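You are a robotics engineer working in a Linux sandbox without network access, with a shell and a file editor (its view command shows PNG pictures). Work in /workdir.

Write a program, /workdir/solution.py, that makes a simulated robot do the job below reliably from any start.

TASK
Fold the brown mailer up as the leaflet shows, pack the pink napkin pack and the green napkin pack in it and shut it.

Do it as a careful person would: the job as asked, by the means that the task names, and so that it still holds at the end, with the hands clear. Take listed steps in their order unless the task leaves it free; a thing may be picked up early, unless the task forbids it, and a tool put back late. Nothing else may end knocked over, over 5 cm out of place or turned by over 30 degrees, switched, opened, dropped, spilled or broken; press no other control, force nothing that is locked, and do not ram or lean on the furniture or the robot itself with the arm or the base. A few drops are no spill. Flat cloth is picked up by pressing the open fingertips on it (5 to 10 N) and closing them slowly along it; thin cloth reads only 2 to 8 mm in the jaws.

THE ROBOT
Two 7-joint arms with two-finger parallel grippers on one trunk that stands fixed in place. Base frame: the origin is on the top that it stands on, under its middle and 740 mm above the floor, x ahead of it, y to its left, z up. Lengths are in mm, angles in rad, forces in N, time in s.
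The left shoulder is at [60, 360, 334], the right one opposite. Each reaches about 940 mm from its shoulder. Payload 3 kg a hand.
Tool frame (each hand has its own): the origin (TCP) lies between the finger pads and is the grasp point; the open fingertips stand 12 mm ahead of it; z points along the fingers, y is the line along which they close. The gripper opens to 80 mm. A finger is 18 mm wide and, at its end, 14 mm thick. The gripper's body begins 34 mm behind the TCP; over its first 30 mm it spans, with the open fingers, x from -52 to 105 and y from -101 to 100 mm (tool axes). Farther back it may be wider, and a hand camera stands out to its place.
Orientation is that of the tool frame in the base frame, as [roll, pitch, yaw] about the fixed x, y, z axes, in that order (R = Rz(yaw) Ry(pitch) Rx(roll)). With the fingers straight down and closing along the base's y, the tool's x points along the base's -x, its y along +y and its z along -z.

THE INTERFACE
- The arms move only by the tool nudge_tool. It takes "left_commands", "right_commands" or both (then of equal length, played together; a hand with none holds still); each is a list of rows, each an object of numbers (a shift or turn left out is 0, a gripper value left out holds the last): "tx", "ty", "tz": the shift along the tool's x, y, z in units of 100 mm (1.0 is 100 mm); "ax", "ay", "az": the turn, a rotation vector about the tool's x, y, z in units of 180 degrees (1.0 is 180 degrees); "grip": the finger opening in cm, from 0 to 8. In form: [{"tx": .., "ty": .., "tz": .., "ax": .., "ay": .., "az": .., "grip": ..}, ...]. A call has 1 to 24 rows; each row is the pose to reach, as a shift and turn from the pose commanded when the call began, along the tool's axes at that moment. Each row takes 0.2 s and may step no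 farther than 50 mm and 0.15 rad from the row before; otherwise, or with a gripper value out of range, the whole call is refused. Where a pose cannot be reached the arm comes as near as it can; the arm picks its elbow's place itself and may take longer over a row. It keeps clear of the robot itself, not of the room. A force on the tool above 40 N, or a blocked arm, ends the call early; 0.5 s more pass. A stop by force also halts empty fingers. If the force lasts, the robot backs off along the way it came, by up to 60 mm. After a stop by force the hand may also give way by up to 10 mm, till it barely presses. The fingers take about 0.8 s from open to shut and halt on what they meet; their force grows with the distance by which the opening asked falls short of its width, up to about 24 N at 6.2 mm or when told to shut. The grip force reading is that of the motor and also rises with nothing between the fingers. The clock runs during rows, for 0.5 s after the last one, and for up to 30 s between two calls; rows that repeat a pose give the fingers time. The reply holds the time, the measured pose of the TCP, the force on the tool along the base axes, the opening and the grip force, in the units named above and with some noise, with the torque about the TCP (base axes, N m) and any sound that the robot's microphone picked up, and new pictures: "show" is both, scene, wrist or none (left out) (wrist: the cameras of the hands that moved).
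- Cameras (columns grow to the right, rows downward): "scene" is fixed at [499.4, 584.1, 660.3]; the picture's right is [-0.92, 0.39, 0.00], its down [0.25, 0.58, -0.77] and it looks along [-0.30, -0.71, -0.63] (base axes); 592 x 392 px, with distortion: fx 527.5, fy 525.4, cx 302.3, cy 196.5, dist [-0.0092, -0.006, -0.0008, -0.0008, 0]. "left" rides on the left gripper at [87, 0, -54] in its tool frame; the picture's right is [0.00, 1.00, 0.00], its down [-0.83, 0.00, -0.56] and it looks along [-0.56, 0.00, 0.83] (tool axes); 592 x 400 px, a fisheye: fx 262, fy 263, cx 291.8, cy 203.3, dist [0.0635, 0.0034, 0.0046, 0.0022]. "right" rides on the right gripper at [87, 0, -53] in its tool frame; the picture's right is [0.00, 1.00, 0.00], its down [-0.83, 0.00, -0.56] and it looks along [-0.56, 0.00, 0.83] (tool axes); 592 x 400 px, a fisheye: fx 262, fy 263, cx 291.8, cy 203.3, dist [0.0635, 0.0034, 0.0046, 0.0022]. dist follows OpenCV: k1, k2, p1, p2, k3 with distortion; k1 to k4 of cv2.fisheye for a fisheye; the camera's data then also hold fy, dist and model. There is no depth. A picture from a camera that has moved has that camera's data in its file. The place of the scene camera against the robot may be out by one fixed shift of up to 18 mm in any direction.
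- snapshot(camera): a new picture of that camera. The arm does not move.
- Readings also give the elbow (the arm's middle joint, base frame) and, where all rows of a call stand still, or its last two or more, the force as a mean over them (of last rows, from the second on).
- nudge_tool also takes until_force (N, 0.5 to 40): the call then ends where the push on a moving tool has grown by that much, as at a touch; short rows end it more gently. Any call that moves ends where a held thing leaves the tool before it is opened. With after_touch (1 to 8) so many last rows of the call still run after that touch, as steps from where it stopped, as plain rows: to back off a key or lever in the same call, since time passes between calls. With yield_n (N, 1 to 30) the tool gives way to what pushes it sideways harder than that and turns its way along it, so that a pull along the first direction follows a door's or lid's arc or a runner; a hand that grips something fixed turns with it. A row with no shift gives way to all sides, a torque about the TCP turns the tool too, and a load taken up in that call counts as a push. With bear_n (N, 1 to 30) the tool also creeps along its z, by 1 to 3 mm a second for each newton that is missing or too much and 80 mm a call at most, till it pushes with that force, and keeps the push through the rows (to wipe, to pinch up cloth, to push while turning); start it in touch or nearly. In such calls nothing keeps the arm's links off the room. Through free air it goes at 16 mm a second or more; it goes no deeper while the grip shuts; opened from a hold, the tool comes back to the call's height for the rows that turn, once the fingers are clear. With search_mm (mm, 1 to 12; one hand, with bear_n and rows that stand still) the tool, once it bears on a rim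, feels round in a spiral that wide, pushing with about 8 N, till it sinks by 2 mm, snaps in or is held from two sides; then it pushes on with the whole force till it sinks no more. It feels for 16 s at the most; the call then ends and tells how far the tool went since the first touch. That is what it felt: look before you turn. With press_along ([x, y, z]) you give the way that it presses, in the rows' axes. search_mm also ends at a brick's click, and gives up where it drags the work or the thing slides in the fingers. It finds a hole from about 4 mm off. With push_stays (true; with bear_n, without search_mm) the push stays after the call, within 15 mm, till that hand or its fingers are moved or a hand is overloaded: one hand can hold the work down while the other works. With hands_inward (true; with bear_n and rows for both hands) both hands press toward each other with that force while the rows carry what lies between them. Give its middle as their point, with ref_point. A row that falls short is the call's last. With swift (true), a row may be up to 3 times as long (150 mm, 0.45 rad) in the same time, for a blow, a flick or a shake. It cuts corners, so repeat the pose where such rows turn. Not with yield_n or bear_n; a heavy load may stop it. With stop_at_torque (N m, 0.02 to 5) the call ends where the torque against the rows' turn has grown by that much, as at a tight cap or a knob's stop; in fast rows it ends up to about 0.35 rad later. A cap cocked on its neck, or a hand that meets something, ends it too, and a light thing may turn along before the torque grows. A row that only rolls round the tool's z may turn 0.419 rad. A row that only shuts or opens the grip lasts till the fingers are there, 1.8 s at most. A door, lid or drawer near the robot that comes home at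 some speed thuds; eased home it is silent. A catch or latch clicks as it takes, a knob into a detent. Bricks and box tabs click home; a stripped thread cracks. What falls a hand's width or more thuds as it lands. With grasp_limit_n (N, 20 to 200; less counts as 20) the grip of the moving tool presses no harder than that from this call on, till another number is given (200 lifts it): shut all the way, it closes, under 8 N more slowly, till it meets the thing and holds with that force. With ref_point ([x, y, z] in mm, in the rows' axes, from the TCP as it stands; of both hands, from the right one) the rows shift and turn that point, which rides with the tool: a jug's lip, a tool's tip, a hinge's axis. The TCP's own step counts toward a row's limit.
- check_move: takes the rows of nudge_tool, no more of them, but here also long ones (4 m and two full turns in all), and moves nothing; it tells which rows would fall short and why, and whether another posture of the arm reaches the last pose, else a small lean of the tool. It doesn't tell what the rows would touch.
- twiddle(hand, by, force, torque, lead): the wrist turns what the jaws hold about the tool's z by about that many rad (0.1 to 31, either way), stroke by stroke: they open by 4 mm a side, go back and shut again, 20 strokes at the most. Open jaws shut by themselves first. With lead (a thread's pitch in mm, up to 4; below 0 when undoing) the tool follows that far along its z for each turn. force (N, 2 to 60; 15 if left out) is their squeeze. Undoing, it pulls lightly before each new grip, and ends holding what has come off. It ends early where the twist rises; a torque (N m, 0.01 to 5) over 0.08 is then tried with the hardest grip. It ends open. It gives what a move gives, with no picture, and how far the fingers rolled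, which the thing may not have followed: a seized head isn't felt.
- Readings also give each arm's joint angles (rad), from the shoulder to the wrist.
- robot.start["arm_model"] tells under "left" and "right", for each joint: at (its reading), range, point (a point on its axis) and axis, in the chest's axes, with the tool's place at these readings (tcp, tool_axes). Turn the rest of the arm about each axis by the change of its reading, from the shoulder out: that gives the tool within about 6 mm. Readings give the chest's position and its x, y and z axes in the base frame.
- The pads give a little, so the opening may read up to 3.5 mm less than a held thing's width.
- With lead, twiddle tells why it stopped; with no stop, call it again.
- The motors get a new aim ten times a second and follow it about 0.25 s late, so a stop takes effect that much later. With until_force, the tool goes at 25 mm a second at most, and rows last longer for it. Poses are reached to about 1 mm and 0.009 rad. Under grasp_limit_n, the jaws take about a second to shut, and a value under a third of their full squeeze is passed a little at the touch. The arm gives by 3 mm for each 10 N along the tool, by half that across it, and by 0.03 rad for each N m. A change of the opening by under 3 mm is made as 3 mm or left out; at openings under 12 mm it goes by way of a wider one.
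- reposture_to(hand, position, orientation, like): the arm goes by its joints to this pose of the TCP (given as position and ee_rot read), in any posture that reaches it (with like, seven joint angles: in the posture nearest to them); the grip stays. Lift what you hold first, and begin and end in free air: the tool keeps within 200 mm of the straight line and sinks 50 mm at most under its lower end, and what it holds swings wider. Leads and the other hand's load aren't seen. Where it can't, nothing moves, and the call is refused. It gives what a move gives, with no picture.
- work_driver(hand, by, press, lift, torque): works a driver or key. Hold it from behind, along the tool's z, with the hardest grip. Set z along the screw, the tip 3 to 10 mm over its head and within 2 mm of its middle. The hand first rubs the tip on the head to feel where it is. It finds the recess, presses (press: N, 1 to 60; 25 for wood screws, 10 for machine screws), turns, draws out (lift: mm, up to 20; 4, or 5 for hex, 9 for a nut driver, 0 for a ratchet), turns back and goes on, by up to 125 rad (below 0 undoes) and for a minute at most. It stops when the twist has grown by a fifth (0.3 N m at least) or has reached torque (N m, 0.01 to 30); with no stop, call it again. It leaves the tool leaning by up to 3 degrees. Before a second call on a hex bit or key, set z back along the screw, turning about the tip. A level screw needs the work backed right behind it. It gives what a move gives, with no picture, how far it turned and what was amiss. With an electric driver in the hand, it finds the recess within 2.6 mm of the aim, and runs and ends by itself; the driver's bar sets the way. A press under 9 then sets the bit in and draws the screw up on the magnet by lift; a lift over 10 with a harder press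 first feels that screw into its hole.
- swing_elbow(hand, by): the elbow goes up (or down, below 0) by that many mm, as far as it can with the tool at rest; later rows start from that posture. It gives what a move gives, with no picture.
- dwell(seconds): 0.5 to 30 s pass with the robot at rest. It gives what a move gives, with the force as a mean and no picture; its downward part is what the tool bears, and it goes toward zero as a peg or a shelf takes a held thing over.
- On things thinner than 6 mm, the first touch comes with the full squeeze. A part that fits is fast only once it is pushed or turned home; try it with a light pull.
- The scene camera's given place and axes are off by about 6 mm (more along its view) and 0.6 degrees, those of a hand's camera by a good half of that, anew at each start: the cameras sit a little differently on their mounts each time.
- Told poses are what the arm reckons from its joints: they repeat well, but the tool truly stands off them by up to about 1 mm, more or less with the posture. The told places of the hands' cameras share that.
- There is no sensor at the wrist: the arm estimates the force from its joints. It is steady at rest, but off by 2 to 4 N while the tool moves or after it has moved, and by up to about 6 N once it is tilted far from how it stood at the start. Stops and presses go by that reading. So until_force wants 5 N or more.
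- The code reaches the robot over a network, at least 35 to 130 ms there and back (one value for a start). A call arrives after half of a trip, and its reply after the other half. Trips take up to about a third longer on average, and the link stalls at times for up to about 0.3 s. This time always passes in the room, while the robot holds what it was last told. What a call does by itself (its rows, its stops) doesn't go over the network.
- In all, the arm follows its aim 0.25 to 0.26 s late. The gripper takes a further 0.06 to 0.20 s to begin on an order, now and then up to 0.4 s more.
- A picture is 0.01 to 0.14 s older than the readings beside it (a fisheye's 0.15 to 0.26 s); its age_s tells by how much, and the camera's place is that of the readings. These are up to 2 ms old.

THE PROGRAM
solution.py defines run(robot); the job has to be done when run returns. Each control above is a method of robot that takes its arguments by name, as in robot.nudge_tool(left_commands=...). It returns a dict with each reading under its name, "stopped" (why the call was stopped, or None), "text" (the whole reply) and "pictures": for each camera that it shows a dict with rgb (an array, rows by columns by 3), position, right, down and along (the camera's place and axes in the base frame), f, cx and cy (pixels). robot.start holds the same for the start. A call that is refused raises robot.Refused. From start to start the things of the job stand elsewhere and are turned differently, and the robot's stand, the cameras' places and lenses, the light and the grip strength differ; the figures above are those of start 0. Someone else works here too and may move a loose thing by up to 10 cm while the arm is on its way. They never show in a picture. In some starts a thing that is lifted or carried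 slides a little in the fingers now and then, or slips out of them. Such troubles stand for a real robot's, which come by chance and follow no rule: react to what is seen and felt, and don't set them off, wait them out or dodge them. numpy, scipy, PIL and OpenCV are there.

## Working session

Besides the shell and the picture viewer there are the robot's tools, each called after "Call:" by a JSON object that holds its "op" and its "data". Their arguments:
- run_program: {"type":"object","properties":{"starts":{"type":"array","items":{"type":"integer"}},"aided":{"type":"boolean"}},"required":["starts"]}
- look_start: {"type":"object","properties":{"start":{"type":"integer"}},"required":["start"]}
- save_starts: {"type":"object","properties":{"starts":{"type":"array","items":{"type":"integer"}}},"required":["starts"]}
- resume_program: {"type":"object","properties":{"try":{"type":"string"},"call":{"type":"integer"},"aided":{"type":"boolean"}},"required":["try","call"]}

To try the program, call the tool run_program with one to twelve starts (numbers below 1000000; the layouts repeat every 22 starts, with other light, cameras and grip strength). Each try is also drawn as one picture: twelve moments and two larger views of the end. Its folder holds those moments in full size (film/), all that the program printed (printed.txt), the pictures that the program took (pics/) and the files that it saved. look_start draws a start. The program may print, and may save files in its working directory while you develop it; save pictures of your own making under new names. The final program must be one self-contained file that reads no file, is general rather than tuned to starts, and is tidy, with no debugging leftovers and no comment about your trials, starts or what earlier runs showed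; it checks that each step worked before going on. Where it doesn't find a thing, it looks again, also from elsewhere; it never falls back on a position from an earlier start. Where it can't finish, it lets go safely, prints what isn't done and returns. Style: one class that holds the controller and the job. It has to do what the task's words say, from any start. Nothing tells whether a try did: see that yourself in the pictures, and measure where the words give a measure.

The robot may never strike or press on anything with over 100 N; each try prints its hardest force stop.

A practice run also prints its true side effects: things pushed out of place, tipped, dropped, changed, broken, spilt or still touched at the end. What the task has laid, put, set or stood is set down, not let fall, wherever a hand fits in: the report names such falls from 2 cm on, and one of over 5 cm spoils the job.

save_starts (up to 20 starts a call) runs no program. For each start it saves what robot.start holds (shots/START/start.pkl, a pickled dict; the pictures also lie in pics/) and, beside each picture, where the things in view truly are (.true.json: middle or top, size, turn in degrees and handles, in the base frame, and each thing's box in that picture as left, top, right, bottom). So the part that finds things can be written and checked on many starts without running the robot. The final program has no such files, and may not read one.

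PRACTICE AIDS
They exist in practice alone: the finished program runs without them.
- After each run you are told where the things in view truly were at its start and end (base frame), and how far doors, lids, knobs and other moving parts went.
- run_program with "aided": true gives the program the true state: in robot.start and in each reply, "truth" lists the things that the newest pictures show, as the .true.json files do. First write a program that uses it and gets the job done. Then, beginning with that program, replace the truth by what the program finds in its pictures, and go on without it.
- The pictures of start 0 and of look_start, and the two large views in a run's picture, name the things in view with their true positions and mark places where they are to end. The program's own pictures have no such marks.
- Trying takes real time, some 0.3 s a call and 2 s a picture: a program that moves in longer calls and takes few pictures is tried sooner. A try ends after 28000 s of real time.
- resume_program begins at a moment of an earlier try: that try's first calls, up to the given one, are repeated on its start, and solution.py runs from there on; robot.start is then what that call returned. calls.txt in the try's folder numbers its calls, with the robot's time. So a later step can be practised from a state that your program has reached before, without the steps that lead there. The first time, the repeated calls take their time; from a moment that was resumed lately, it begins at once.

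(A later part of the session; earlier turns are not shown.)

```bash
cd /workdir/dev; cat parts/4_see.py
```

```text
    # ---------------------------------------------------------------- seeing

    def shoot(self, hand):
        self.wait(0.5)
        return self.develop(hand, self.call("snapshot", camera=hand)["pictures"][hand])

    def develop(self, hand, picture):
        """A picture with its camera's pose and with the kind of each pixel, told by its colour."""
        frame = np.eye(4)
        frame[:3] = np.column_stack([picture[key] for key in ("right", "down", "along", "position")])
        rgb = picture["rgb"].astype(np.float32)
        shot = {**picture, "hand": hand, "frame": frame, "rgb": rgb}
        smooth = cv2.GaussianBlur(rgb, (0, 0), 0.8) + 2
        tint = np.log(smooth[..., [0, 2]] / smooth[..., [1]])
        if hand not in self.table_tints:
            near = self.sample(tint, self.project(shot, grid(range(0, 280, 10), range(-700, 701, 10), [0])))
            blueness = near[:, 1] - near[:, 0]
            self.table_tints[hand] = np.median(near[blueness > np.percentile(blueness, 90) - 0.1], 0)
        tint -= self.table_tints[hand]
        shot["kind"] = np.argmin([np.linalg.norm(tint - own, axis=-1) for own in TINTS], 0).astype(np.uint8) + 1
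        own = self.silhouette(shot, self.project(shot, self.hand_rings(hand))) & np.isin(shot["kind"], ROOM)
        shot["kind"][(smooth.max(-1) < 30) | (own > 0)] = UNSEEN
        return shot

    def hand_rings(self, hand):
        """What a hand hides from its own camera."""
        pad = self.opening(hand) / 2
        half = [(0, -120), (150, -120), (150, -25), (pad + 40, -25), (pad + 18, 15), (pad - 2, 15), (pad - 2, -25), (0, -25)]
        rings = np.array([self.rings(np.multiply(half, (sign, 1)), 1) for sign in (1, -1)])
        return carry(self.measured(hand), np.roll(rings + (0, 0, 11), 1, -1))

    def project(self, shot, points, mount=None):
        """The pixels at which a hand's fisheye camera shows points (..., 3)."""
        frame = shot["frame"] @ (self.mounts[shot["hand"]] if mount is None else mount)
        local = (points - frame[:3, 3]) @ frame[:3, :3]
        off = np.hypot(local[..., 0], local[..., 1]) + 1e-9
        angle = np.arctan2(off, local[..., 2])
        scale = angle * np.polyval([*shot["dist"][3::-1], 1], angle ** 2) / off
        return local[..., :2] * scale[..., None] * (shot["f"], shot["fy"]) + (shot["cx"], shot["cy"])

    @staticmethod
    def sample(image, pixels):
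        """An image's values at pixels (..., 2): blended if they are floats, and 0 outside of it."""
        order = int(image.dtype.kind == "f")
        layers = [map_coordinates(layer, np.moveaxis(pixels[..., ::-1], -1, 0), order=order)
                  for layer in np.moveaxis(np.atleast_3d(image), -1, 0)]
        return np.stack(layers, -1) if image.ndim == 3 else layers[0]

    @staticmethod
    def rings(outline, thickness):
        """Points round the lower and the upper face of a flat thing."""
        corners = np.array([*outline, outline[0]], float)
        way = np.append(0, np.linalg.norm(np.diff(corners, axis=0), axis=1).cumsum())
        steps = np.sort(np.append(way[:-1], np.linspace(0, way[-1], 65 - len(way))[:-1] + 1))
        ring = [np.interp(steps, way, values) for values in corners.T]
        return np.array([np.column_stack([*ring, np.full(len(steps), z)]) for z in (0, thickness)])

    def mailer_rings(self, place, angles):
        frames = self.panel_frames(angles)
        return carry(lying(place) @ np.array([[frames[name]] for name in PANELS]), self.blank_rings)

    @staticmethod
    def silhouette(shot, rings):
        """The pixels that flat things (n, 2 faces, k, 2) cover."""
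        mask = np.zeros(shot["kind"].shape, np.uint8)
        for faces in np.round(np.clip(rings, -2000, 2000) * 16).astype(np.int32):
            for face in (*faces, np.vstack([faces[0, :1], faces[1]])):
                cv2.fillPoly(mask, [face], 1, shift=4)
        return mask

    def edge_matches(self, shot, rings, kinds, reach):
        """Which points of the rings lie on the silhouette's edge, where it is seen, and its normals."""
        inner, outer = kinds
        along = np.roll(rings, -1, -2) - np.roll(rings, 1, -2)
        normals = unit(along[..., ::-1] * (1, -1) + 1e-9)
        normals *= np.sign((normals * (rings - rings.mean(-2, keepdims=True))).sum((-1, -2), keepdims=True))
        points, normals = rings.reshape(-1, 2), normals.reshape(-1, 2)
        mask = self.silhouette(shot, rings)
        index = np.flatnonzero(self.sample(mask, points + 1.3 * normals) + self.sample(mask, points + 4 * normals) == 0)
        steps = np.arange(-reach - 2, reach + 2.1, 0.5)
        kind = self.sample(shot["kind"], points[index, None] + steps[:, None] * normals[index, None])
        edges = np.isin(kind[:, :-8], inner) & np.isin(kind[:, 8:], outer)
        nearest = np.where(edges, np.abs(steps[4:-4]), 99).argmin(1)
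        edges &= np.abs(np.arange(edges.shape[1]) - nearest[:, None]) < 8
        seen = edges.sum(1) > 1
        index, edges = index[seen], edges[seen]
        points, normals = points[index], normals[index]
        points = points + normals * (edges @ steps[4:-4] / edges.sum(1))[:, None]
        colours = self.sample(shot["rgb"], points[:, None] + np.linspace(-2, 2, 9)[:, None] * normals[:, None])
        change = colours[:, :1] - colours[:, -1:]
        change -= change.mean(-1, keepdims=True)
        share = ((colours - colours[:, -1:]) * change).sum(-1) / ((change ** 2).sum(-1) + 1e-6)
        return index, points + normals * (np.clip(share, 0, 1).sum(1, keepdims=True) / 2 - 2.25), normals

    def fit(self, shots, kinds, drawn, guess, spread, reaches=(12, 6, 3)):
        """The values, near guess, for which the silhouette drawn(values, shot) meets the edges seen."""
        def misfit(values):
            errors = [((drawn(values, shot).reshape(-1, 2)[index] - points) * normals).sum(-1) + FRINGE
                      for shot, (index, points, normals) in zip(shots, matches)]
            return np.concatenate([*errors, 2 * (values - guess) / spread])

        values = guess = np.array(guess, float)
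        for reach in reaches:
            matches = [self.edge_matches(shot, drawn(values, shot), kinds, reach) for shot in shots]
            values = least_squares(misfit, values, loss="cauchy", f_scale=reach / 4, x_scale=spread, max_nfev=6).x
        return values

    def mismatch(self, shot, rings, kinds):
        """The share of a silhouette in which the picture belies it."""
        mask = self.silhouette(shot, self.project(shot, rings))
        inner, outer = (np.isin(shot["kind"], kind) for kind in kinds)
        disc = np.ones((5, 5), np.uint8)
        blobs = cv2.connectedComponents(cv2.erode(inner.astype(np.uint8), disc))[1]
        joined = np.isin(blobs, blobs[mask > 0]) & (blobs > 0)
        inner &= (cv2.dilate(joined.astype(np.uint8), disc) | mask) > 0
        wrong = (outer & (cv2.erode(mask, disc) > 0)) | (inner & (cv2.dilate(mask, disc) == 0))
        return (wrong.sum() + 1) / (inner[mask > 0].sum() + 1)

    def search_mailer(self, shots, middle, angles):
        """The place near middle at which the mailer's silhouette covers the card seen best."""
        def best_of(places):
            at = carry(lying(places), points)
            return places[np.argmax(sum(self.sample(image, self.project(shot, at)).sum(1)
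                                        for image, shot in zip(worth, shots)))]

        points = np.vstack(list(self.outlines(angles, 70).values()))
        worth = [cv2.blur(cv2.dilate((shot["kind"] == BROWN) - np.isin(shot["kind"], ROOM).astype(np.float32),
                                     np.ones((7, 7))), (9, 9)) for shot in shots]
        wide, narrow = range(-260, 261, 20), range(-15, 16, 5)
        places = [best_of(best_of(grid(wide, wide, [yaw]) + (*middle, 0)) + grid(narrow, narrow, (-4, 0, 4)))
                  for yaw in range(-180, 180, 12)]
        return min(places, key=lambda place: sum(
            self.mismatch(shot, self.mailer_rings(place, angles), (BROWN, ROOM)) for shot in shots))

    def calibrate(self, shots):
        """Find the flat blank, and how the cameras sit on the hands."""
        def mount(values, hand):
            own = values[3:].reshape(2, 6)[HANDS.index(hand)]
            return pose(own[:3], own[3:])

        flat = self.mailer_rings((0, 0, 0), self.angles)
        values = self.fit(
            shots, (BROWN, ROOM), lambda values, shot: self.project(
                shot, carry(lying(values[:3]), flat), mount(values, shot["hand"])),
            [*self.place] + [0] * 12, [50, 50, 20] + [4, 4, 4, 0.4, 0.4, 0.4] * 2, (12, 6, 3, 3))
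        self.place, self.mounts = values[:3], {hand: mount(values, hand) for hand in HANDS}

    def map_table(self, shots):
        """Find the table's edges, the green table beside it, and what else stands on it."""
        def seen_as(*kinds):
            return np.isin(views, kinds).any(0)

        def opened(mask, size):
            return cv2.morphologyEx(mask.astype(np.uint8), cv2.MORPH_OPEN, np.ones((size // CELL | 1,) * 2, np.uint8))

        views = np.array([self.sample(shot["kind"], self.project(shot, MAP)) for shot in shots])
        count, blobs, stats, _ = cv2.connectedComponentsWithStats(opened(seen_as(TABLE) & ~seen_as(FLOOR), 14))
        top = np.isin(blobs, [blob for blob in range(1, count) if stats[blob, cv2.CC_STAT_AREA] * CELL ** 2 > 12000])
        if not top.any():
            raise Setback("the table is not to be seen")
        corners = cv2.boxPoints(cv2.minAreaRect(MAP[top][:, :2].astype(np.float32))).astype(float)
        normals = unit(corners + np.roll(corners, 1, 0) - 2 * corners.mean(0))
        self.table = np.column_stack([normals, (normals * corners).sum(1)])
        beside = MAP[(opened(seen_as(GREEN) & ~seen_as(FLOOR), 30) > 0) & (self.on_table(MAP) < -60)]
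        self.neighbours = [(EYE, beside.min(0) - 99 * UP, beside.max(0) + 5 * UP)] if len(beside) else []
        flat = carry(np.linalg.inv(lying(self.place)), MAP)[..., :2]
        blank = np.zeros((600, 600), np.uint8)
        for *_, outline in PANELS.values():
            cv2.fillPoly(blank, [np.int32(outline) + 300], 1)
        known = seen_as(TABLE, PINK, GREEN) | (self.sample(blank, flat + 300) > 0)
        known |= (self.box_gap(MAP[:, :, None], 0, POST + ARM_FEET) < 15) | (self.on_table(MAP) < 0)
        unknown = opened(~known, 70)
        self.clutter = CELL * (cv2.distanceTransform(1 - unknown, cv2.DIST_L2, 5).clip(0, 999)
                               - cv2.distanceTransform(unknown, cv2.DIST_L2, 5))

    def bench(self):
        """The free spot near the table's edge that the arms reach best; the mailer is folded round it."""
        cells, clutter = MAP[::5, ::5, :2], self.clutter[::5, ::5]
        cost = (np.linalg.norm((cells - (300, 0)) * (2, 1), axis=-1)
                + 4 * np.abs(self.on_table(cells) - 100) + 4 * np.maximum(150 - clutter, 0))
        return cells.reshape(-1, 2)[cost.argmin()]

    def match_mailer(self, shots):
        """Fit the mailer's place and folds to pictures; gives how badly they match."""
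        def badness(place, angles):
            return np.mean([self.mismatch(shot, self.mailer_rings(place, angles), (BROWN, ROOM)) for shot in shots])

        def doubt(badness, _, angles):
            return badness + sum(abs(angles[name] - self.angles[name]) for name in PANELS) / 3e4

        def refined(place, angles):
            names = [name for name in PANELS if abs(angles[name]) > 3 or name in moved]
            values = self.fit(shots, (BROWN, ROOM), lambda values, shot: self.project(shot, self.mailer_rings(
                values[:3], {**angles, **dict(zip(names, values[3:]))})),
                [*place] + [angles[name] for name in names], [30, 30, 10] + [8 if name in moved else 2 for name in names])
            place, angles = values[:3], {**angles, **dict(zip(names, values[3:]))}
            return badness(place, angles), place, angles

        def refolded(place, angles, names=None):
            for name in names or moved * 2:
                angles = min(({**angles, name: angle} for angle in (angles[name], *range(0, 100, 12))),
                             key=lambda trial: doubt(badness(place, trial), place, trial))
            return refined(place, angles)

        moved = [name for name in PANELS if abs(self.angles[name] - self.seen_angles[name]) > 0.01]
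        found = [refined(self.place, self.angles)]
        if found[0][0] > GOOD_MATCH:
            found.append(refolded(*found[0][1:]))
        for angles in [self.angles] + [self.seen_angles] * bool(moved):
            if min(entry[0] for entry in found) > GOOD_MATCH:
                found.append(refined(self.search_mailer(shots, self.place[:2], angles), angles))
                found.append(refolded(*found[-1][1:]))
        best = min(found, key=lambda entry: doubt(*entry))
        if best[0] > GOOD_MATCH and max(self.angles.values()) > 10:
            loose = [name for name in list(PANELS)[1:] if name.split()[0] not in self.locked or "wing" in name]
            other = refolded(*best[1:], loose)
            return other if doubt(*other) < doubt(*best) - 0.3 * best[0] else best
        return best

    def pack_rings(self, frame):
        return carry(frame, self.rings(grid((-1, 1), (-1, 1))[[0, 1, 3, 2]] * PACK[:2] / 2, PACK[2]))[None]

    def match_pack(self, shots, colour):
        """The place of a pack that lies flat in the pictures, or None."""
        kind = PINK + COLOURS.index(colour)
        cells = MAP[::2, ::2] + (0, 0, 12)
        found = []
        for shot in shots:
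            mask = (self.sample(shot["kind"], self.project(shot, cells)) == kind) & (self.on_table(cells) > -30)
            mask = cv2.morphologyEx(mask.astype(np.uint8), cv2.MORPH_CLOSE, np.ones((5, 5), np.uint8))
            for contour in cv2.findContours(mask, cv2.RETR_EXTERNAL, cv2.CHAIN_APPROX_SIMPLE)[0]:
                middle, size, yaw = cv2.minAreaRect(cells[contour[:, 0, 1], contour[:, 0, 0], :2].astype(np.float32))
                odd = np.abs(np.sort(size)[::-1] - PACK[:2]).sum()
                if odd < 45:
                    found.append((odd, [*middle, yaw + 90 * (size[0] < size[1])], shot))
        if not found:
            return None
        _, place, shot = min(found, key=lambda entry: entry[0])
        return self.fit([shot], ((kind, WHITE), (*ROOM, BROWN)), lambda values, shot: self.project(
            shot, self.pack_rings(lying(values))), place, (10, 10, 10), (8, 4, 3))

    def match_load(self, hand, held):
        """How the pack sits in the hand; held is how it was taken."""
        def slid(values):
            return pose((values[0], 0, 0), (0, values[1], 0)) @ held

        shot = self.shoot(hand)
        kinds = (PINK + COLOURS.index(self.carried), WHITE), (*ROOM, BROWN)
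        tcp = self.measured(hand)
        guess = min(grid(range(-18, 19, 6), range(-12, 37, 8)), key=lambda values: np.abs(values).sum() / 2e3
                    + self.mismatch(shot, self.pack_rings(tcp @ slid(values)), (kinds[0][0], kinds[1])))
        return slid(self.fit([shot], kinds, lambda values, shot: self.project(
            shot, self.pack_rings(tcp @ slid(values))), guess, (5, 5)))

    # ---------------------------------------------------------------- looking

    def view(self, target, bearings, tilt, away, frame=EYE, hands=HANDS):
        """A picture of a point, from the first of these bearings that an arm reaches with ease."""
        ways = [self.view_stroke(target, bearing, tilt, away) for bearing in bearings]
        return self.shoot(self.alone(ways, frame, hands)[0])

    def tour(self, *stops):
        """Pictures of the whole table from both hands; each stop is written for the right hand."""
        return [self.view((x, y * sign), [bearing * sign + turn for turn in (0, -20, 20)], tilt, away, hands=[hand])
                for hand, sign in SIDES.items() for (x, y), bearing, tilt, away in stops]

    def survey(self):
        for hand in HANDS:
            self.rise(hand, max(0, TALLEST + 72 - self.aim[hand][2, 3]))
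        self.rest(*HANDS)
        for _ in range(3):
            shots = self.tour(*OVERVIEWS, ((190, 0), -50, 30, 520), ((190, 0), 50, 30, 520))
            close = shots[1:4] + shots[5:]
            self.place = self.search_mailer(close[1::2], (150, 0), self.angles)
            self.calibrate(close)
            rings = self.mailer_rings(self.place, self.angles)
            if max(self.mismatch(shot, rings, (BROWN, ROOM)) for shot in close) < FAIR_MATCH:
                break
        else:
            raise Setback("the flat mailer is not to be seen")
        self.map_table(shots)
        for colour in COLOURS:
            self.packs[colour] = self.match_pack(shots, colour)
            if self.packs[colour] is None:
                del self.packs[colour]
                self.find_pack(colour)

    def find_mailer(self):
        """Look where the mailer lies now, and how far its creases have folded."""
        frame, shots = lying(self.place), []
        target, tilt = ((0, 30), 30) if self.angles["back wall"] > 10 else ((0, 60), 20)
        for turn in (0, -50, 50, 180):
            with suppress(Setback):
                shots.append(self.view(target, np.add((-90, -70, -110, -50, -130, -20, -160), turn), tilt, 470, frame))
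                if self.angles["tuck"] > 10:
                    shots.append(self.view((0, 10), (-10, -170, 20, 160, -35, -145), 45, 480, frame))
                badness, place, angles = self.match_mailer(shots)
                if badness < (FAIR_MATCH if turn else GOOD_MATCH):
                    self.place, self.angles, self.seen_angles = place, angles, dict(angles)
                    return
            shots = shots[-2:]
        raise Setback("the mailer does not look as it should")

    def find_pack(self, colour, near=None):
        """Look for a pack near a point first, then all over the table, and note where it lies."""
        looks = [lambda: self.tour(*OVERVIEWS), lambda: self.tour(((190, -300), 20, 25, 500), ((190, 0), 0, 25, 500))]
        if near is not None:
            looks.insert(0, lambda: [self.view(near, range(-180, 180, 45), 15, 400)])
        for look in looks:
            try:
                place = self.match_pack(look(), colour)
            except Setback:
                continue
            if place is not None:
                return self.note_pack(colour, place)
        raise Setback(f"the {colour} pack is not to be seen")

    def note_pack(self, colour, place):
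        own = carry(np.linalg.inv(lying(self.place)), np.array([(*place[:2], 0)]))[0, :2]
        self.packs.pop(colour, None)
        if len(self.locked) == 2 and (np.abs(own) < (75, 45)).all():
            self.packed[colour] = own
        else:
            self.packs[colour] = place

    def glance(self, hand):
        """Make sure that the mailer still lies where it was seen."""
        shot = self.shoot(hand)
        rings = self.mailer_rings((0, 0, 0), self.angles)
        place = self.fit([shot], (BROWN, ROOM), lambda values, shot: self.project(shot, carry(lying(values), rings)),
                         self.place, (8, 8, 3), (24, 12, 6))
        before, after = (self.mismatch(shot, carry(lying(at), rings), (BROWN, ROOM)) for at in (self.place, place))
        moved = before > 3 * FAIR_MATCH or (before > after + GOOD_MATCH and effort(place, self.place) > 8)
        if moved and not (self.doubted is not None and effort(self.doubted, self.place) < 5):
            self.doubted, self.station = self.place, None
            raise Setback("the mailer is not where it was")
```

```bash
cd /workdir/runs; for s in 47 56 88 90 94 81 99 60; do echo "--- $s"; sed -n '/== shutting/,$p' 067_start$s/log.txt | grep -E "prepared|shut_lid|mount|ride|posture" | head -n 8 | cut -c1-200; done; echo; sed -n '936,946p' 067_start47/calls.txt | cut -c1-330; echo; sed -n '988,995p;1039,1047p' 067_start60/calls.txt | cut -c1-330
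```

```text
--- 47
prepared left side None [186.3  -3.3 125.1] hold [] way [0] cpu0 gap 30
   posture left off 0.19 False
941 shut_lid M+0+6-3 tilt2 ld=-2 |l F1,-1,0 w69.6
942 mount M-0+4-3 ld=4 |l F5,-0,28 w35.0 e11
943 ride M-2-13-2 ld=-1 t=69 |l F1,2,5 w34.3
   posture left off 0.16 False
prepared left side None [214.6  18.1 108.3] hold [] way [0] cpu5 gap 26
981 shut_lid M-1+5-0 t=78 |l F1,-0,-0 w71.8
--- 56
prepared right side None [183.8  -5.5 115.6] hold [] way [0] cpu0 gap 20
866 shut_lid M-1-2-1 t=72 |r F-1,-1,2 w69.8
867 mount M-1-2-1 ld=5 t=130 |r F0,0,4 w27.4
869 ride M-1+4+0 ld=71 lw=88 rwt=94 riw=86 rw=88 |r F-0,-0,3 w33.5
870 shut_lid M-1-1-1 ld=90 t=90 |r F-0,0,3 w69.5
prepared left side None [182.4  -2.8 116.3] hold [] way [0] cpu0 gap 32
889 shut_lid M-4-1-1  |l F1,-0,-0 w69.8
889 mount M-4-1-1  |l F1,-0,-0 w69.8
--- 88
prepared left side None [301.9   0.4 -94.2] hold [] way [0] cpu0 gap 33
701 shut_lid M+2+1+0 t=73 |l F1,1,2 w70.1
702 mount M+3+2+0 ld=8 t=126 |l F1,1,6 w27.2 e2
704 ride M+2+7+0 ld=72 t=120 lw=88 |l F1,1,5 w33.6 e2
705 shut_lid M+1+3+0 ld=90 t=90 |l F2,1,3 w69.9
--- 90
prepared left side None [319.9  18.3 -86.5] hold [] way [0] cpu0 gap 21
783 shut_lid M+2+2-1 t=73 |l F1,-2,3 w69.7
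784 mount M+3+3-2 ld=9 t=126 |l F2,-1,7 w27.3 e2
786 ride M+2+9-1 ld=72 t=113 lw=88 |l F0,-3,8 w34.5 e2
787 shut_lid M+3+7+0 ld=89 t=90 |l F2,-1,4 w70.4
--- 94
prepared right side None [ 317.     9.6 -127. ] hold [] way [0] cpu0 gap 25
718 shut_lid M+1+0-0 t=74 |r F0,0,1 w69.7
719 mount M+1+2-0 ld=9 t=127 |r F-0,2,8 w25.9 e3
721 ride M+1+6-0 ld=73 t=121 |r F1,1,3 w33.8
722 shut_lid M+1+3+1 ld=90 t=89 |r F0,1,2 w70.5
--- 81
prepared right side None [ 304.1   -5.7 -122.1] hold [] way [0] cpu0 gap 33
674 shut_lid M+2-1+0 t=72 |r F-2,-0,2 w69.8
675 mount M+2-0+0 ld=7 t=128 rwt=88 |r F-1,0,7 w27.0 e2
677 ride M+2+7+0 ld=72 t=119 |r F-1,-1,3 w33.5 e2
678 shut_lid M+1+4+0 ld=90 t=90 |r F-2,0,4 w69.4
prepared left side None [ 309.3   -7.7 -121.8] hold [] way [0] cpu0 gap 33
698 shut_lid M+2-1-0  |l F-1,-1,-1 w70.4
698 mount M+2-1-0  |l F-1,-1,-1 w70.4
--- 99
prepared right side None [ 315.3    6.  -127.2] hold [] way [0] cpu0 gap 27
716 shut_lid M-1-2+0 t=71 |r F-1,-1,2 w70.1
717 mount M-1-1+0 ld=8 t=126 |r F1,-0,5 w26.4 e3
719 ride M+0+10+0 ld=72 t=114 |r F-2,-1,3 w35.7
720 shut_lid M+0+5+0 ld=89 t=91 |r F-0,-0,2 w70.1 e2
--- 60
prepared left side None [199.3  -0.7 127.6] hold [] way [0] cpu11 gap 30
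prepared left side None [199.9  -2.  121.9] hold [] way [0] cpu12 gap 30
   posture left off 0.21 False
1044 shut_lid M-1+0-1 tilt3 ld=-1 t=80 |l F-2,-5,4 w71.6
1045 mount M-1+16+0 tilt34 ld=60 t=67 rw=88 |l F-3,-5,8 w27.0 e2
1047 ride M+0+36+0 ld=77 t=62 |l F-2,-5,5 w33.1
1048 shut_lid M+0+27+1 fw=91 ld=87 t=46 |l F0,-5,15 w69.8 e5
prepared right side None [180.9 -12.5 122.3] hold [] way [0] cpu0 gap 10

936 2031.0 s reposture_to
937 2032.9 s reposture_to
938 2033.6 s reposture_to
939 2034.7 s dwell
940 2034.7 s snapshot
941 2038.7 s nudge_tool
942 2042.1 s nudge_tool
943 2043.5 s nudge_tool
944 2046.0 s nudge_tool
945 2046.7 s nudge_tool
946 2049.8 s reposture_to

988 2158.9 s snapshot
989 2165.4 s reposture_to
990 2167.2 s reposture_to
991 2169.0 s reposture_to
992 2170.0 s dwell
993 2170.1 s snapshot
994 2172.5 s nudge_tool
995 2173.3 s nudge_tool
1039 2254.9 s reposture_to
1040 2256.9 s reposture_to
1041 2258.7 s reposture_to
1042 2259.7 s dwell
1043 2259.8 s snapshot
1044 2264.2 s nudge_tool
1045 2267.6 s nudge_tool
1046 2272.9 s nudge_tool
1047 2277.1 s nudge_tool
```

```bash
cd /workdir/runs; sed -n '/== folding the lid/,402p' 067_start52/log.txt | cut -c1-200; cat /workdir/dev/rs.py; cat /workdir/dev/t51.py; cat /workdir/dev/dry.py
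```

```text
== folding the lid's wings: call 787 t1624 cpu206
haul left [152.9 -51.  121.9] [218.9 -45.5 144.4] [185.  -40.  166.9]
  796 glance [0.4 0.3 0.6] [0.002, 0.001] true [2.1 1.  0.1]
797 take_hold M-0-2+0  |l F1,1,-1 w72.0
798 close M-1-1+0  |l F0,-1,-1 w2.5
799 grip M-1-1+0  |l F-0,-1,-1 w2.5
800 haul M-8-35+45  |l F-1,1,1 w2.5
801 leave_hold M-2-0+0  |l F0,-0,-1 w71.6
802 leave_hold M-2-0+0  |l F-0,1,-1 w71.6
807 find[0.0] [186.4 -42.5 166.9] err [-0.1 -2.6  0.1] fw=90-6 rwt=87+3 
prepared right side left [186.4 -42.5 166.9] hold [1] way [0] cpu9 gap 26
  812 glance [1.  0.5 0.2] [0.001, 0.001] true [0.6 2.5 0.1]
813 take_hold M-0-3+0  |l F1,1,-0 w71.6
814 close M-1-1+0  |l F-0,1,0 w2.9
815 grip M-1-1+0  |l F0,1,0 w2.9
816 leg M-1-1+0  |l F1,-1,13 w2.9 e4
820 fold M-1-1+0  |r F-0,-1,-2 w79.7
822 fold M+1+1-1 lw=131 |r F-3,-0,-1 w79.6
823 fold M+1+1-1 ld=2 lw=160 |r F-0,-1,-1 w79.7
825 away M+1+1-1 ld=6 lw=93 |r F0,-0,-2 w79.7
829 leave_hold M+1+1-1  |l F1,1,-0 w71.8
830 leave_hold M+1+1-1  |l F1,2,0 w71.8
835 find[0.0] [184.3 -45.7 166.2] err [-0.  -2.8 -0.2] fw=90-6 rwt=87+3 
no haul to [200.  -40.   31.2]
no haul to [215.    0.   31.2]
no haul to [200.   20.   16.2]
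no haul to [215.    0.  -13.8]
no haul to [215.   20.  331.2]
no haul to [215.  -20.  331.2]
no haul to [215.   40.   31.2]
no haul to [200.   40.    1.2]
Setback (folding the lid's wings): there is no place where the arms can do the next step.
843 find[0.0] [184.1 -45.6 166.2] err [-0.2 -2.8 -0.2] fw=90-6 rwt=87+3 
# real state: job(run, call) gives a MailerJob as it stood then
import sys,glob,pickle,numpy as np,time
src=''.join(open(f).read() for f in sorted(glob.glob('/workdir/dev/parts/*.py'))); open('/tmp/rs_src.py','w').write(src); exec(compile(src,'/tmp/rs_src.py','exec'),globals())
np.set_printoptions(precision=1,suppress=True,linewidth=200)
LOGS={}
def job(run,call):
    if run not in LOGS: LOGS[run]=pickle.load(open('/workdir/runs/%s/state.pkl'%run,'rb'))
    r=[r for r in LOGS[run] if r['state']['n']<=call][-1]
    class R: start=r['reading']; Refused=ZeroDivisionError
    import copy
    j=MailerJob(R); j.__dict__.update(copy.deepcopy(r['state'])); j.clutter=j.clutter.astype(float); return j
from rs import *
j=job('066_start41',201); j.neighbours=[(EYE,np.array([-98,-1100,-99.]),np.array([646,-596,5.]))]; j.failures=[]
print(j.place,j.bench(),j.room(j.place[None]))
class Stop(Exception): pass
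def st(tasks): j.T=tasks; raise Stop
j.steadied=st
try: j.raise_front()
except Stop: pass
t=time.time()
for gap,place,task in itertools.islice(j.stations(j.T,True),8):
    print(round(gap),place,task.hand,task.side,'room',j.room(place[None]),'heading',j.heading(place),round(time.time()-t))
"""kinematics-only run: python3 dry.py START [verb]"""
import sys,time,numpy as np,mujoco,pickle
from mock import *
from mock import Mock as M0
class Mock(M0):
    def advance(s,A,B,T=.2,until=None,f0=None):
        for h in B:
            F=fk(h,s.q[h])[8]; s.d.joint(h).qpos=[*F[:3,3]/1000,*quat(F[:3,:3])]; s.aim(h,F[:3,3],F[:3,:3])
            for k in (1,-1): s.d.joint(f'{h}_f{k}').qpos=s.grip[h]/2000
        s.d.time+=T; mujoco.mj_kinematics(s.m,s.d)
    def idle(s,T): s.d.time+=T
    def clear(s):
        s.d.ncon=0; super().clear()
        s.log={k:v for k,v in s.log.items() if not(k.split('|')[-1] in PAN and (s.mute or v>0))}
    mute=False
    def force(s,h): return np.zeros(3)
    def put(s,place,angles):
        d=s.d; d.joint('base').qpos=[place[0]/1000,place[1]/1000,.0015,*quat(Rot.from_euler('z',place[2],degrees=True).as_matrix())]
        for n,a in angles.items():
            if n!='base': d.qpos[s.adr[s.names.index(n.replace('tuck','tuck flap').replace('wing','lid wing'))]]=np.radians(a)
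    def dump(s,*a): pass
if __name__=='__main__':
    t=time.time(); st=int(sys.argv[1]); r=Mock(st,warn=6); ns={}
    import glob
    src=''.join(open(f).read() for f in sorted(glob.glob('/workdir/dev/parts/*.py')))+open('/workdir/dev/dbg.py').read()+open('/workdir/dev/dryjob.py').read()
    open('/tmp/dry_src%d.py'%st,'w').write(src)
    exec(compile(src,'/tmp/dry_src%d.py'%st,'exec'),ns); ns['dry'](r,sys.argv[2:]); print('real %.0f'%(time.time()-t))
```

```bash
cd /workdir/runs; sed -n '402,433p' 067_start52/log.txt | cut -c1-200; cd /workdir/dev; cat dbg.py | head -n 150
```

```text
843 find[0.0] [184.1 -45.6 166.2] err [-0.2 -2.8 -0.2] fw=90-6 rwt=87+3 
haul left [184.1 -45.6 166.2] [207.1 -52.8 166.2] [230.  -60.  166.2]
haul right [230.  -60.  166.2] [265.  -50.  278.7] [200.  -40.  391.2]
  847 glance [-0.4  1.4  0.4] [0.0, 0.0] true [ 0.9  2.6 -0.2]
848 take_hold M-0-3-0  |l F0,2,0 w71.8
849 close M-1-1-0  |l F1,2,0 w2.5
850 grip M-1-1-0  |l F0,2,0 w2.5
851 haul M-49+3-0  |l F1,0,0 w2.5
852 leave_hold M-1-0-0  |l F0,1,-0 w71.6
853 leave_hold M-1-0-0  |l F1,1,0 w71.6
  863 glance [ 0.9  2.1 -0.1] [0.003, 0.001] true [ 1.   0.  -0.2]
864 take_hold M-1-0-0  |r F1,0,-1 w71.8
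865 close M+0-1-0 tilt1  |r F0,1,-1 w2.5
866 grip M+0-1-0 tilt1  |r F0,1,-1 w2.5
869 haul M+34-12-135 tilt1  |r F0,1,-1 w2.5
870 leave_hold M-0+0-0  |r F0,0,-2 w71.6
871 leave_hold M-0+0-0  |r F-1,1,-2 w71.6
874 find[0.0] [198.  -37.2  30.9] err [ 0.3 -3.5  0.1] fw=90-6 rwt=87+3 BAD
prepared left side right [198.  -37.2  30.9] hold [1] way [0] cpu37 gap 26
  878 glance [ 2.6 -1.9 -0.3] [0.011, 0.001] true [ 2.  -2.8  0.1]
879 take_hold M+0-3+0  |r F0,-1,0 w71.6
880 close M+0+0+0  |r F-0,-1,-0 w2.9
881 grip M+0+0+0  |r F-0,-1,-0 w2.9
882 leg M+0+0+0  |r F-0,-3,14 w2.9 e4
886 fold M+0+0+0  |l F-0,1,0 w79.6
888 fold M-1+1+0 rw=132 |l F2,-1,-0 w79.4
889 fold M-1+1+0 ld=3 rw=161 |l F1,-0,-0 w79.6
891 away M-1+1+0 rw=93 |l F-1,-1,1 w79.6
895 leave_hold M-1+1+0 ld=6 |r F1,-0,-1 w71.8
896 leave_hold M-1+1+0 lw=80 |r F0,-2,-1 w71.8
900 find[0.0] [195.2 -34.6  31. ] err [ 0.3 -2.9 -0. ] fw=90-6 rwt=87+3 
no haul to [200. -20. 166.]


import re, pickle, glob, time, copy, sys, traceback
np.set_printoptions(precision=1, suppress=True, linewidth=200)
TNAME={n:'brown mailer '+n.replace('tuck','tuck flap').replace('wing','lid wing') for n in PANELS if n!='base'}
def short(n): return ''.join(w[0] for w in n.split())+('d' if n=='lid' else '')
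class Dev(MailerJob):
    VERB=0; GUARD=True; SNAP=False
    def snap(s):
        if s.SNAP: s.note(s.robot.snapshot(camera='scene')); s.n+=1
    def __init__(s,robot):
        super().__init__(robot); s.mock=type(robot).__name__=='Mock'; s.truth={}; s.log=[]; s.note(robot.start); s.n=0; s.saved=[]
        if s.mock:
            for h in HANDS: T=np.eye(4); T[:3,3],T[:3,:3]=robot.cmd[h]; s.aim[h]=T
            if getattr(robot,'state',None): s.__dict__.update(robot.state)
        elif robot.start['time_s']>0:
            import base64,zlib
            s.__dict__.update(pickle.loads(zlib.decompress(base64.b64decode(STATE)))); s.note(robot.start); print('state at',s.n,[round(distance(s.aim[h],s.measured(h))[0]) for h in HANDS])
    def mark(s,tag=None):
        if tag: print('== %s: call %d t%.0f cpu%.0f'%(tag,s.n,s.reading['time_s'],time.process_time()))
        c=s.__dict__.pop('_c',None)
        if c is None or c[0] is not s.clutter: c=[s.clutter,np.clip(s.clutter,-400,400).astype(np.int16)]
        d=copy.deepcopy({k:v for k,v in s.__dict__.items() if k not in('robot','reading','log','mock','saved','clutter','debug','blank_rings','boxes','boxes_for','VERB','GUARD','SNAP')}); d['clutter']=c[1]; s._c=c
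        if s.mock:
            if tag: s.robot.dump('/workdir/dev/ck/%s.pkl'%tag.split()[0],d)
            return
        s.log.append(dict(state=d,reading={k:v for k,v in s.reading.items() if k not in('pictures','arm_model','text','truth')}))
    def flush(s):
        if not s.mock: pickle.dump(s.log,open('state.pkl','wb')); pickle.dump(s.saved,open('shots.pkl','wb'))
    def note(s,r):
        for t in r.get('truth') or []: s.truth[t['name']]=t
    def call(s,control,**a):
        try: r=super().call(control,**a)
        except Setback as e: print('   REFUSED',s.n,str(e)[:300]); raise
        s.note(r); s.n+=1
        if r.get('heard'): print('   heard',r['heard'])
        for l in (r.get('text') or '').split('\n'):
            if l and not re.match(r'(left|right)(_| joints allow)|chest|time_s|stops so far|taken|heard|stopped in row|truth|picture|head pan',l): print('   TEXT',s.n,l[:200])
        return r
    def true_place(s): m=s.truth['brown mailer']; return np.array([*m['centre'][:2],m['yaw']],float)
    def true_pack(s,c): m=s.truth.get(c+' napkin pack'); return m and np.array([*m['centre'][:2],m['yaw']],float)
    def true_angles(s): return {n:s.truth[t]['now'] for n,t in TNAME.items() if t in s.truth}
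    def off(s,place=None):
        place=s.place if place is None else place; p=s.true_place(); return np.append(lying(place)[:2,:2].T@(p-place)[:2],wrap(p[2]-place[2]))
    def rep(s,tag,h=None):
        if s.place is None: return
        o='%d %s'%(s.n,tag); M=lying(s.place)
        if 'brown mailer' in s.truth:
            A=s.true_angles(); ch={n:v for n,v in A.items() if abs(v-getattr(s,'shown',{}).get(n,0))>1.4}; s.shown={**getattr(s,'shown',{}),**ch}
            o+=' M%+.0f%+.0f%+.0f'%tuple(s.off())+(' tilt%d'%s.truth['brown mailer']['tilt'] if s.truth['brown mailer']['tilt'] else '')+' '+' '.join('%s=%.0f'%(short(n),v) for n,v in ch.items())
        if h: o+=' |%s F%.0f,%.0f,%.0f w%.1f'%(h[0],*(M[:3,:3].T@s.reading[h+'_contact_force']),s.opening(h)); e=distance(s.aim[h],s.measured(h)); o+=' e%.0f'%e[0] if e[0]>1.5 else ''
        if s.mock and s.VERB>1: o+=' '+str(s.robot.touched()).replace("'",'')
        print(o)
    def move(s,hand,leg,*a,**k):
        f=sys._getframe(1); tag=[n for n,v in f.f_locals.items() if v is leg]; tag=tag[0] if tag else f.f_code.co_name
        try: super().move(hand,leg,*a,**k)
        finally:
            s.snap(); s.mark()
            if s.VERB: s.rep(tag,hand)
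    def opening(s,h): w=super().opening(h); return max(w,1) if s.mock else w
    def wait(s,t): super().wait(t); s.mark()
    def hop(s,hand,joints,like):
        r=super().hop(hand,joints,like); s.snap(); s.SNAP and s.rep('posture',hand); s.mark(); e=np.abs(s.joints(hand)-joints).max()
        if e>.15: print('   posture',hand,'off %.2f'%e,like is not joints)
        return r
    def hauls(s,goal):
        r=super().hauls(goal)
        for hand,_,q,route in r: print('haul',hand,route[0],route[8],route[-1])
        if not r: print('no haul to',goal)
        return r
    def drag(s,goal): print('drag',s.place,goal); return super().drag(goal)
    def alone(s,ways,*a,**k):
        h,w=super().alone(ways,*a,**k); f=sys._getframe(1).f_code.co_name
        if f!='view': print('  alone',f,h,w[2][0][0][:3,3] if f=='drag' else '',s.joints(h).round(2).tolist(),'gap %.0f'%s.plan(lying(s.place)[None],Task(h,[[w]]))[0][0],k)
        return h,w
    def prepare(s,tasks):
        t0=time.process_time(); t,c=super().prepare(tasks); print('prepared',t.hand,'side',t.side,s.place,'hold',[i for i,h in enumerate(t.holds) if h is c[0][0]],'way',[i for i,h in enumerate(t.strokes[0]) if h is c[1][0]],'cpu%.0f'%(time.process_time()-t0),'gap %.0f'%s.plan(lying(s.place)[None],t)[0][0]); return t,c
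    def pick(s,hand,colour,stroke,joints): print('pick',hand,colour,s.packs[colour],joints,'lean %.0f'%np.degrees(np.arccos(-stroke[0][0][0][2,2]))); return super().pick(hand,colour,stroke,joints)
    def set_down(s,hand,stroke,spot,joints): print('set down',spot); return super().set_down(hand,stroke,spot,joints)
    def until(s,step):
        s.mark(step.name); super().until(step)
class Guarded(Dev):
    def shoot(s,hand):
        shot=super().shoot(hand); f=sys._getframe(1); tags=[]
        while f and len(tags)<4:
            if f.f_code.co_name[0]!='<' and f.f_code.co_name not in tags: tags.append(f.f_code.co_name)
            f=f.f_back
        pic={k:v for k,v in shot.items() if k not in('kind','rgb','frame')}; pic['png']=cv2.imencode('.png',shot['rgb'].astype(np.uint8))[1]
        s.mark(); s.saved.append(dict(tags=tags,n=s.n,hand=hand,pic=pic,state=s.log[-1]['state'],tool=s.measured(hand),joints={k:s.joints(k) for k in HANDS})); return shot
    def check(s,tag):
        if 'brown mailer' not in s.truth: print(tag,s.place,' '.join('%s=%.0f'%(short(n),v) for n,v in s.angles.items() if abs(v)>2)); return
        e=s.off(); A=s.true_angles(); d={n:s.angles[n]-v for n,v in A.items()}
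        bad=np.hypot(*e[:2])>3 or abs(e[2])>1.5 or max(map(abs,d.values()))>8
        print('%d %s %s err'%(s.n,tag,s.place),e,' '.join('%s=%.0f%+.0f'%(short(n),A[n],v) for n,v in d.items() if abs(v)>2.5),'BAD'*int(bad))
        if bad and s.GUARD: s.place=s.true_place(); s.angles.update(A); s.seen_angles=dict(s.angles)
    def survey(s):
        if s.place is not None: return
        super().survey(); s.check('survey'); print('table',s.table.round(3).tolist()); s.mark()
    def match_mailer(s,shots):
        r=super().match_mailer(shots); s.bad=getattr(s,'bad',[])+[round(float(r[0]),3)]; return r
    def find_mailer(s):
        s.bad=[]
        try: super().find_mailer()
        except Setback as e:
            if not(s.GUARD and s.truth): raise
            print('FIND FAILED',e)
        s.check('find%s'%s.bad); s.mark()
    def match_pack(s,shots,colour):
        p=super().match_pack(shots,colour); t=s.true_pack(colour)
        if p is None or t is None: print('  %d pack'%s.n,colour,p,t); return p
        e=p-t; e[2]=wrap(2*e[2])/2; print('  %d pack'%s.n,colour,p,'err',e,'z',s.truth[colour+' napkin pack']['centre'][2],'tilt',s.truth[colour+' napkin pack'].get('tilt')); return p
    def match_load(s,hand,held):
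        r=super().match_load(hand,held); t=s.truth.get(s.carried+' napkin pack'); c=carry(r,np.array([[0,0,8.]]))[0]
        print('  %d load'%s.n,c,'taken',carry(held,np.array([[0,0,8.]]))[0],'turn %.0f'%distance(r,held)[1],'true',t and (carry(np.linalg.inv(s.measured(hand)),np.array([t['centre']]))[0],t.get('tilt'))); return r
    def fit(s,*a,**k): r=super().fit(*a,**k); s.debug=[r]; return r
    def mismatch(s,*a): r=super().mismatch(*a); s.debug=getattr(s,'debug',[None])[:1]+getattr(s,'debug',[None])[1:][-1:]+[r]; return r
    def glance(s,hand):
        try: super().glance(hand)
        finally: r=s.debug; print('  %d glance'%s.n,r[0][:3]-s.place,np.round(r[1:],3).tolist(),'true',s.true_place()-s.place if s.truth else '')
class Blind(Dev):
    TAB={0:(396,-736),3:(298,-446),8:(298,-444),13:(395,-640),14:(347,-793),15:(394,-742),17:(444,-640),5:(396,-640),19:(646,-443),20:(640,-846)}
    def shoot(s,hand): return None
    def glance(s,hand): pass
    def survey(s):
        if s.place is not None: return
        for hand in HANDS: s.rise(hand, max(0, TALLEST + 72 - s.aim[hand][2, 3]))
        s.rest(*HANDS)
        if not getattr(s,'NOTOUR',0): s.tour(*OVERVIEWS, ((190, 0), -50, 30, 520), ((190, 0), 50, 30, 520))
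        s.place=s.true_place(); lay=s.robot.lay; e=s.robot.edge; y=s.TAB.get(lay,(0,np.clip(-643+1.1*s.place[1],-846,-444)))[1]
        s.table=np.array([(1,0,e),(-1,0,738-e),(0,1,y+1286),(0,-1,-y)],float)
        x0,y0={19:(363,-122),20:(378,-521)}.get(lay,(-330,-210)); u=((MAP[...,0]>x0)&(MAP[...,0]<x0+193)&(MAP[...,1]>y0)&(MAP[...,1]<y0+420)).astype(np.uint8)
        s.clutter=CELL*(cv2.distanceTransform(1-u,cv2.DIST_L2,5).clip(0,999)-cv2.distanceTransform(u,cv2.DIST_L2,5))
        for c in COLOURS: s.packs[c]=s.true_pack(c)
        s.neighbours=[(EYE,np.array([e-738,-1100,-99.]),np.array([e,y-150,5.])) if lay>18 and lay<21 else (EYE,np.array([e-738,y+1436,-99.]),np.array([e,1100,5.]))]
    def match_mailer(s,shots): return 0,s.true_place(),{**s.angles,**s.true_angles()}
    def match_pack(s,shots,colour): return s.true_pack(colour)
    def match_load(s,hand,held): return held
def Job(robot): return (Blind if type(robot).__name__=='Mock' else Guarded)(robot)
class Tee:
    """prints go to log.txt; only lines that start with ! are shown"""
    def __init__(s): s.f=open('log.txt','w'); s.o=sys.stdout; s.b=''
    def write(s,t):
        s.f.write(t); s.f.flush(); s.b+=t
        while '\n' in s.b:
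            l,s.b=s.b.split('\n',1)
            if l.startswith(('Setback','NOT DONE','Giving','Done','== end','Traceback')): s.o.write(l[:130]+'\n')
    def flush(s): pass
def drive(robot,f,verb=1,quiet=True):
    import contextlib
    with contextlib.redirect_stdout(Tee() if quiet and type(robot).__name__!='Mock' else sys.stdout):
```

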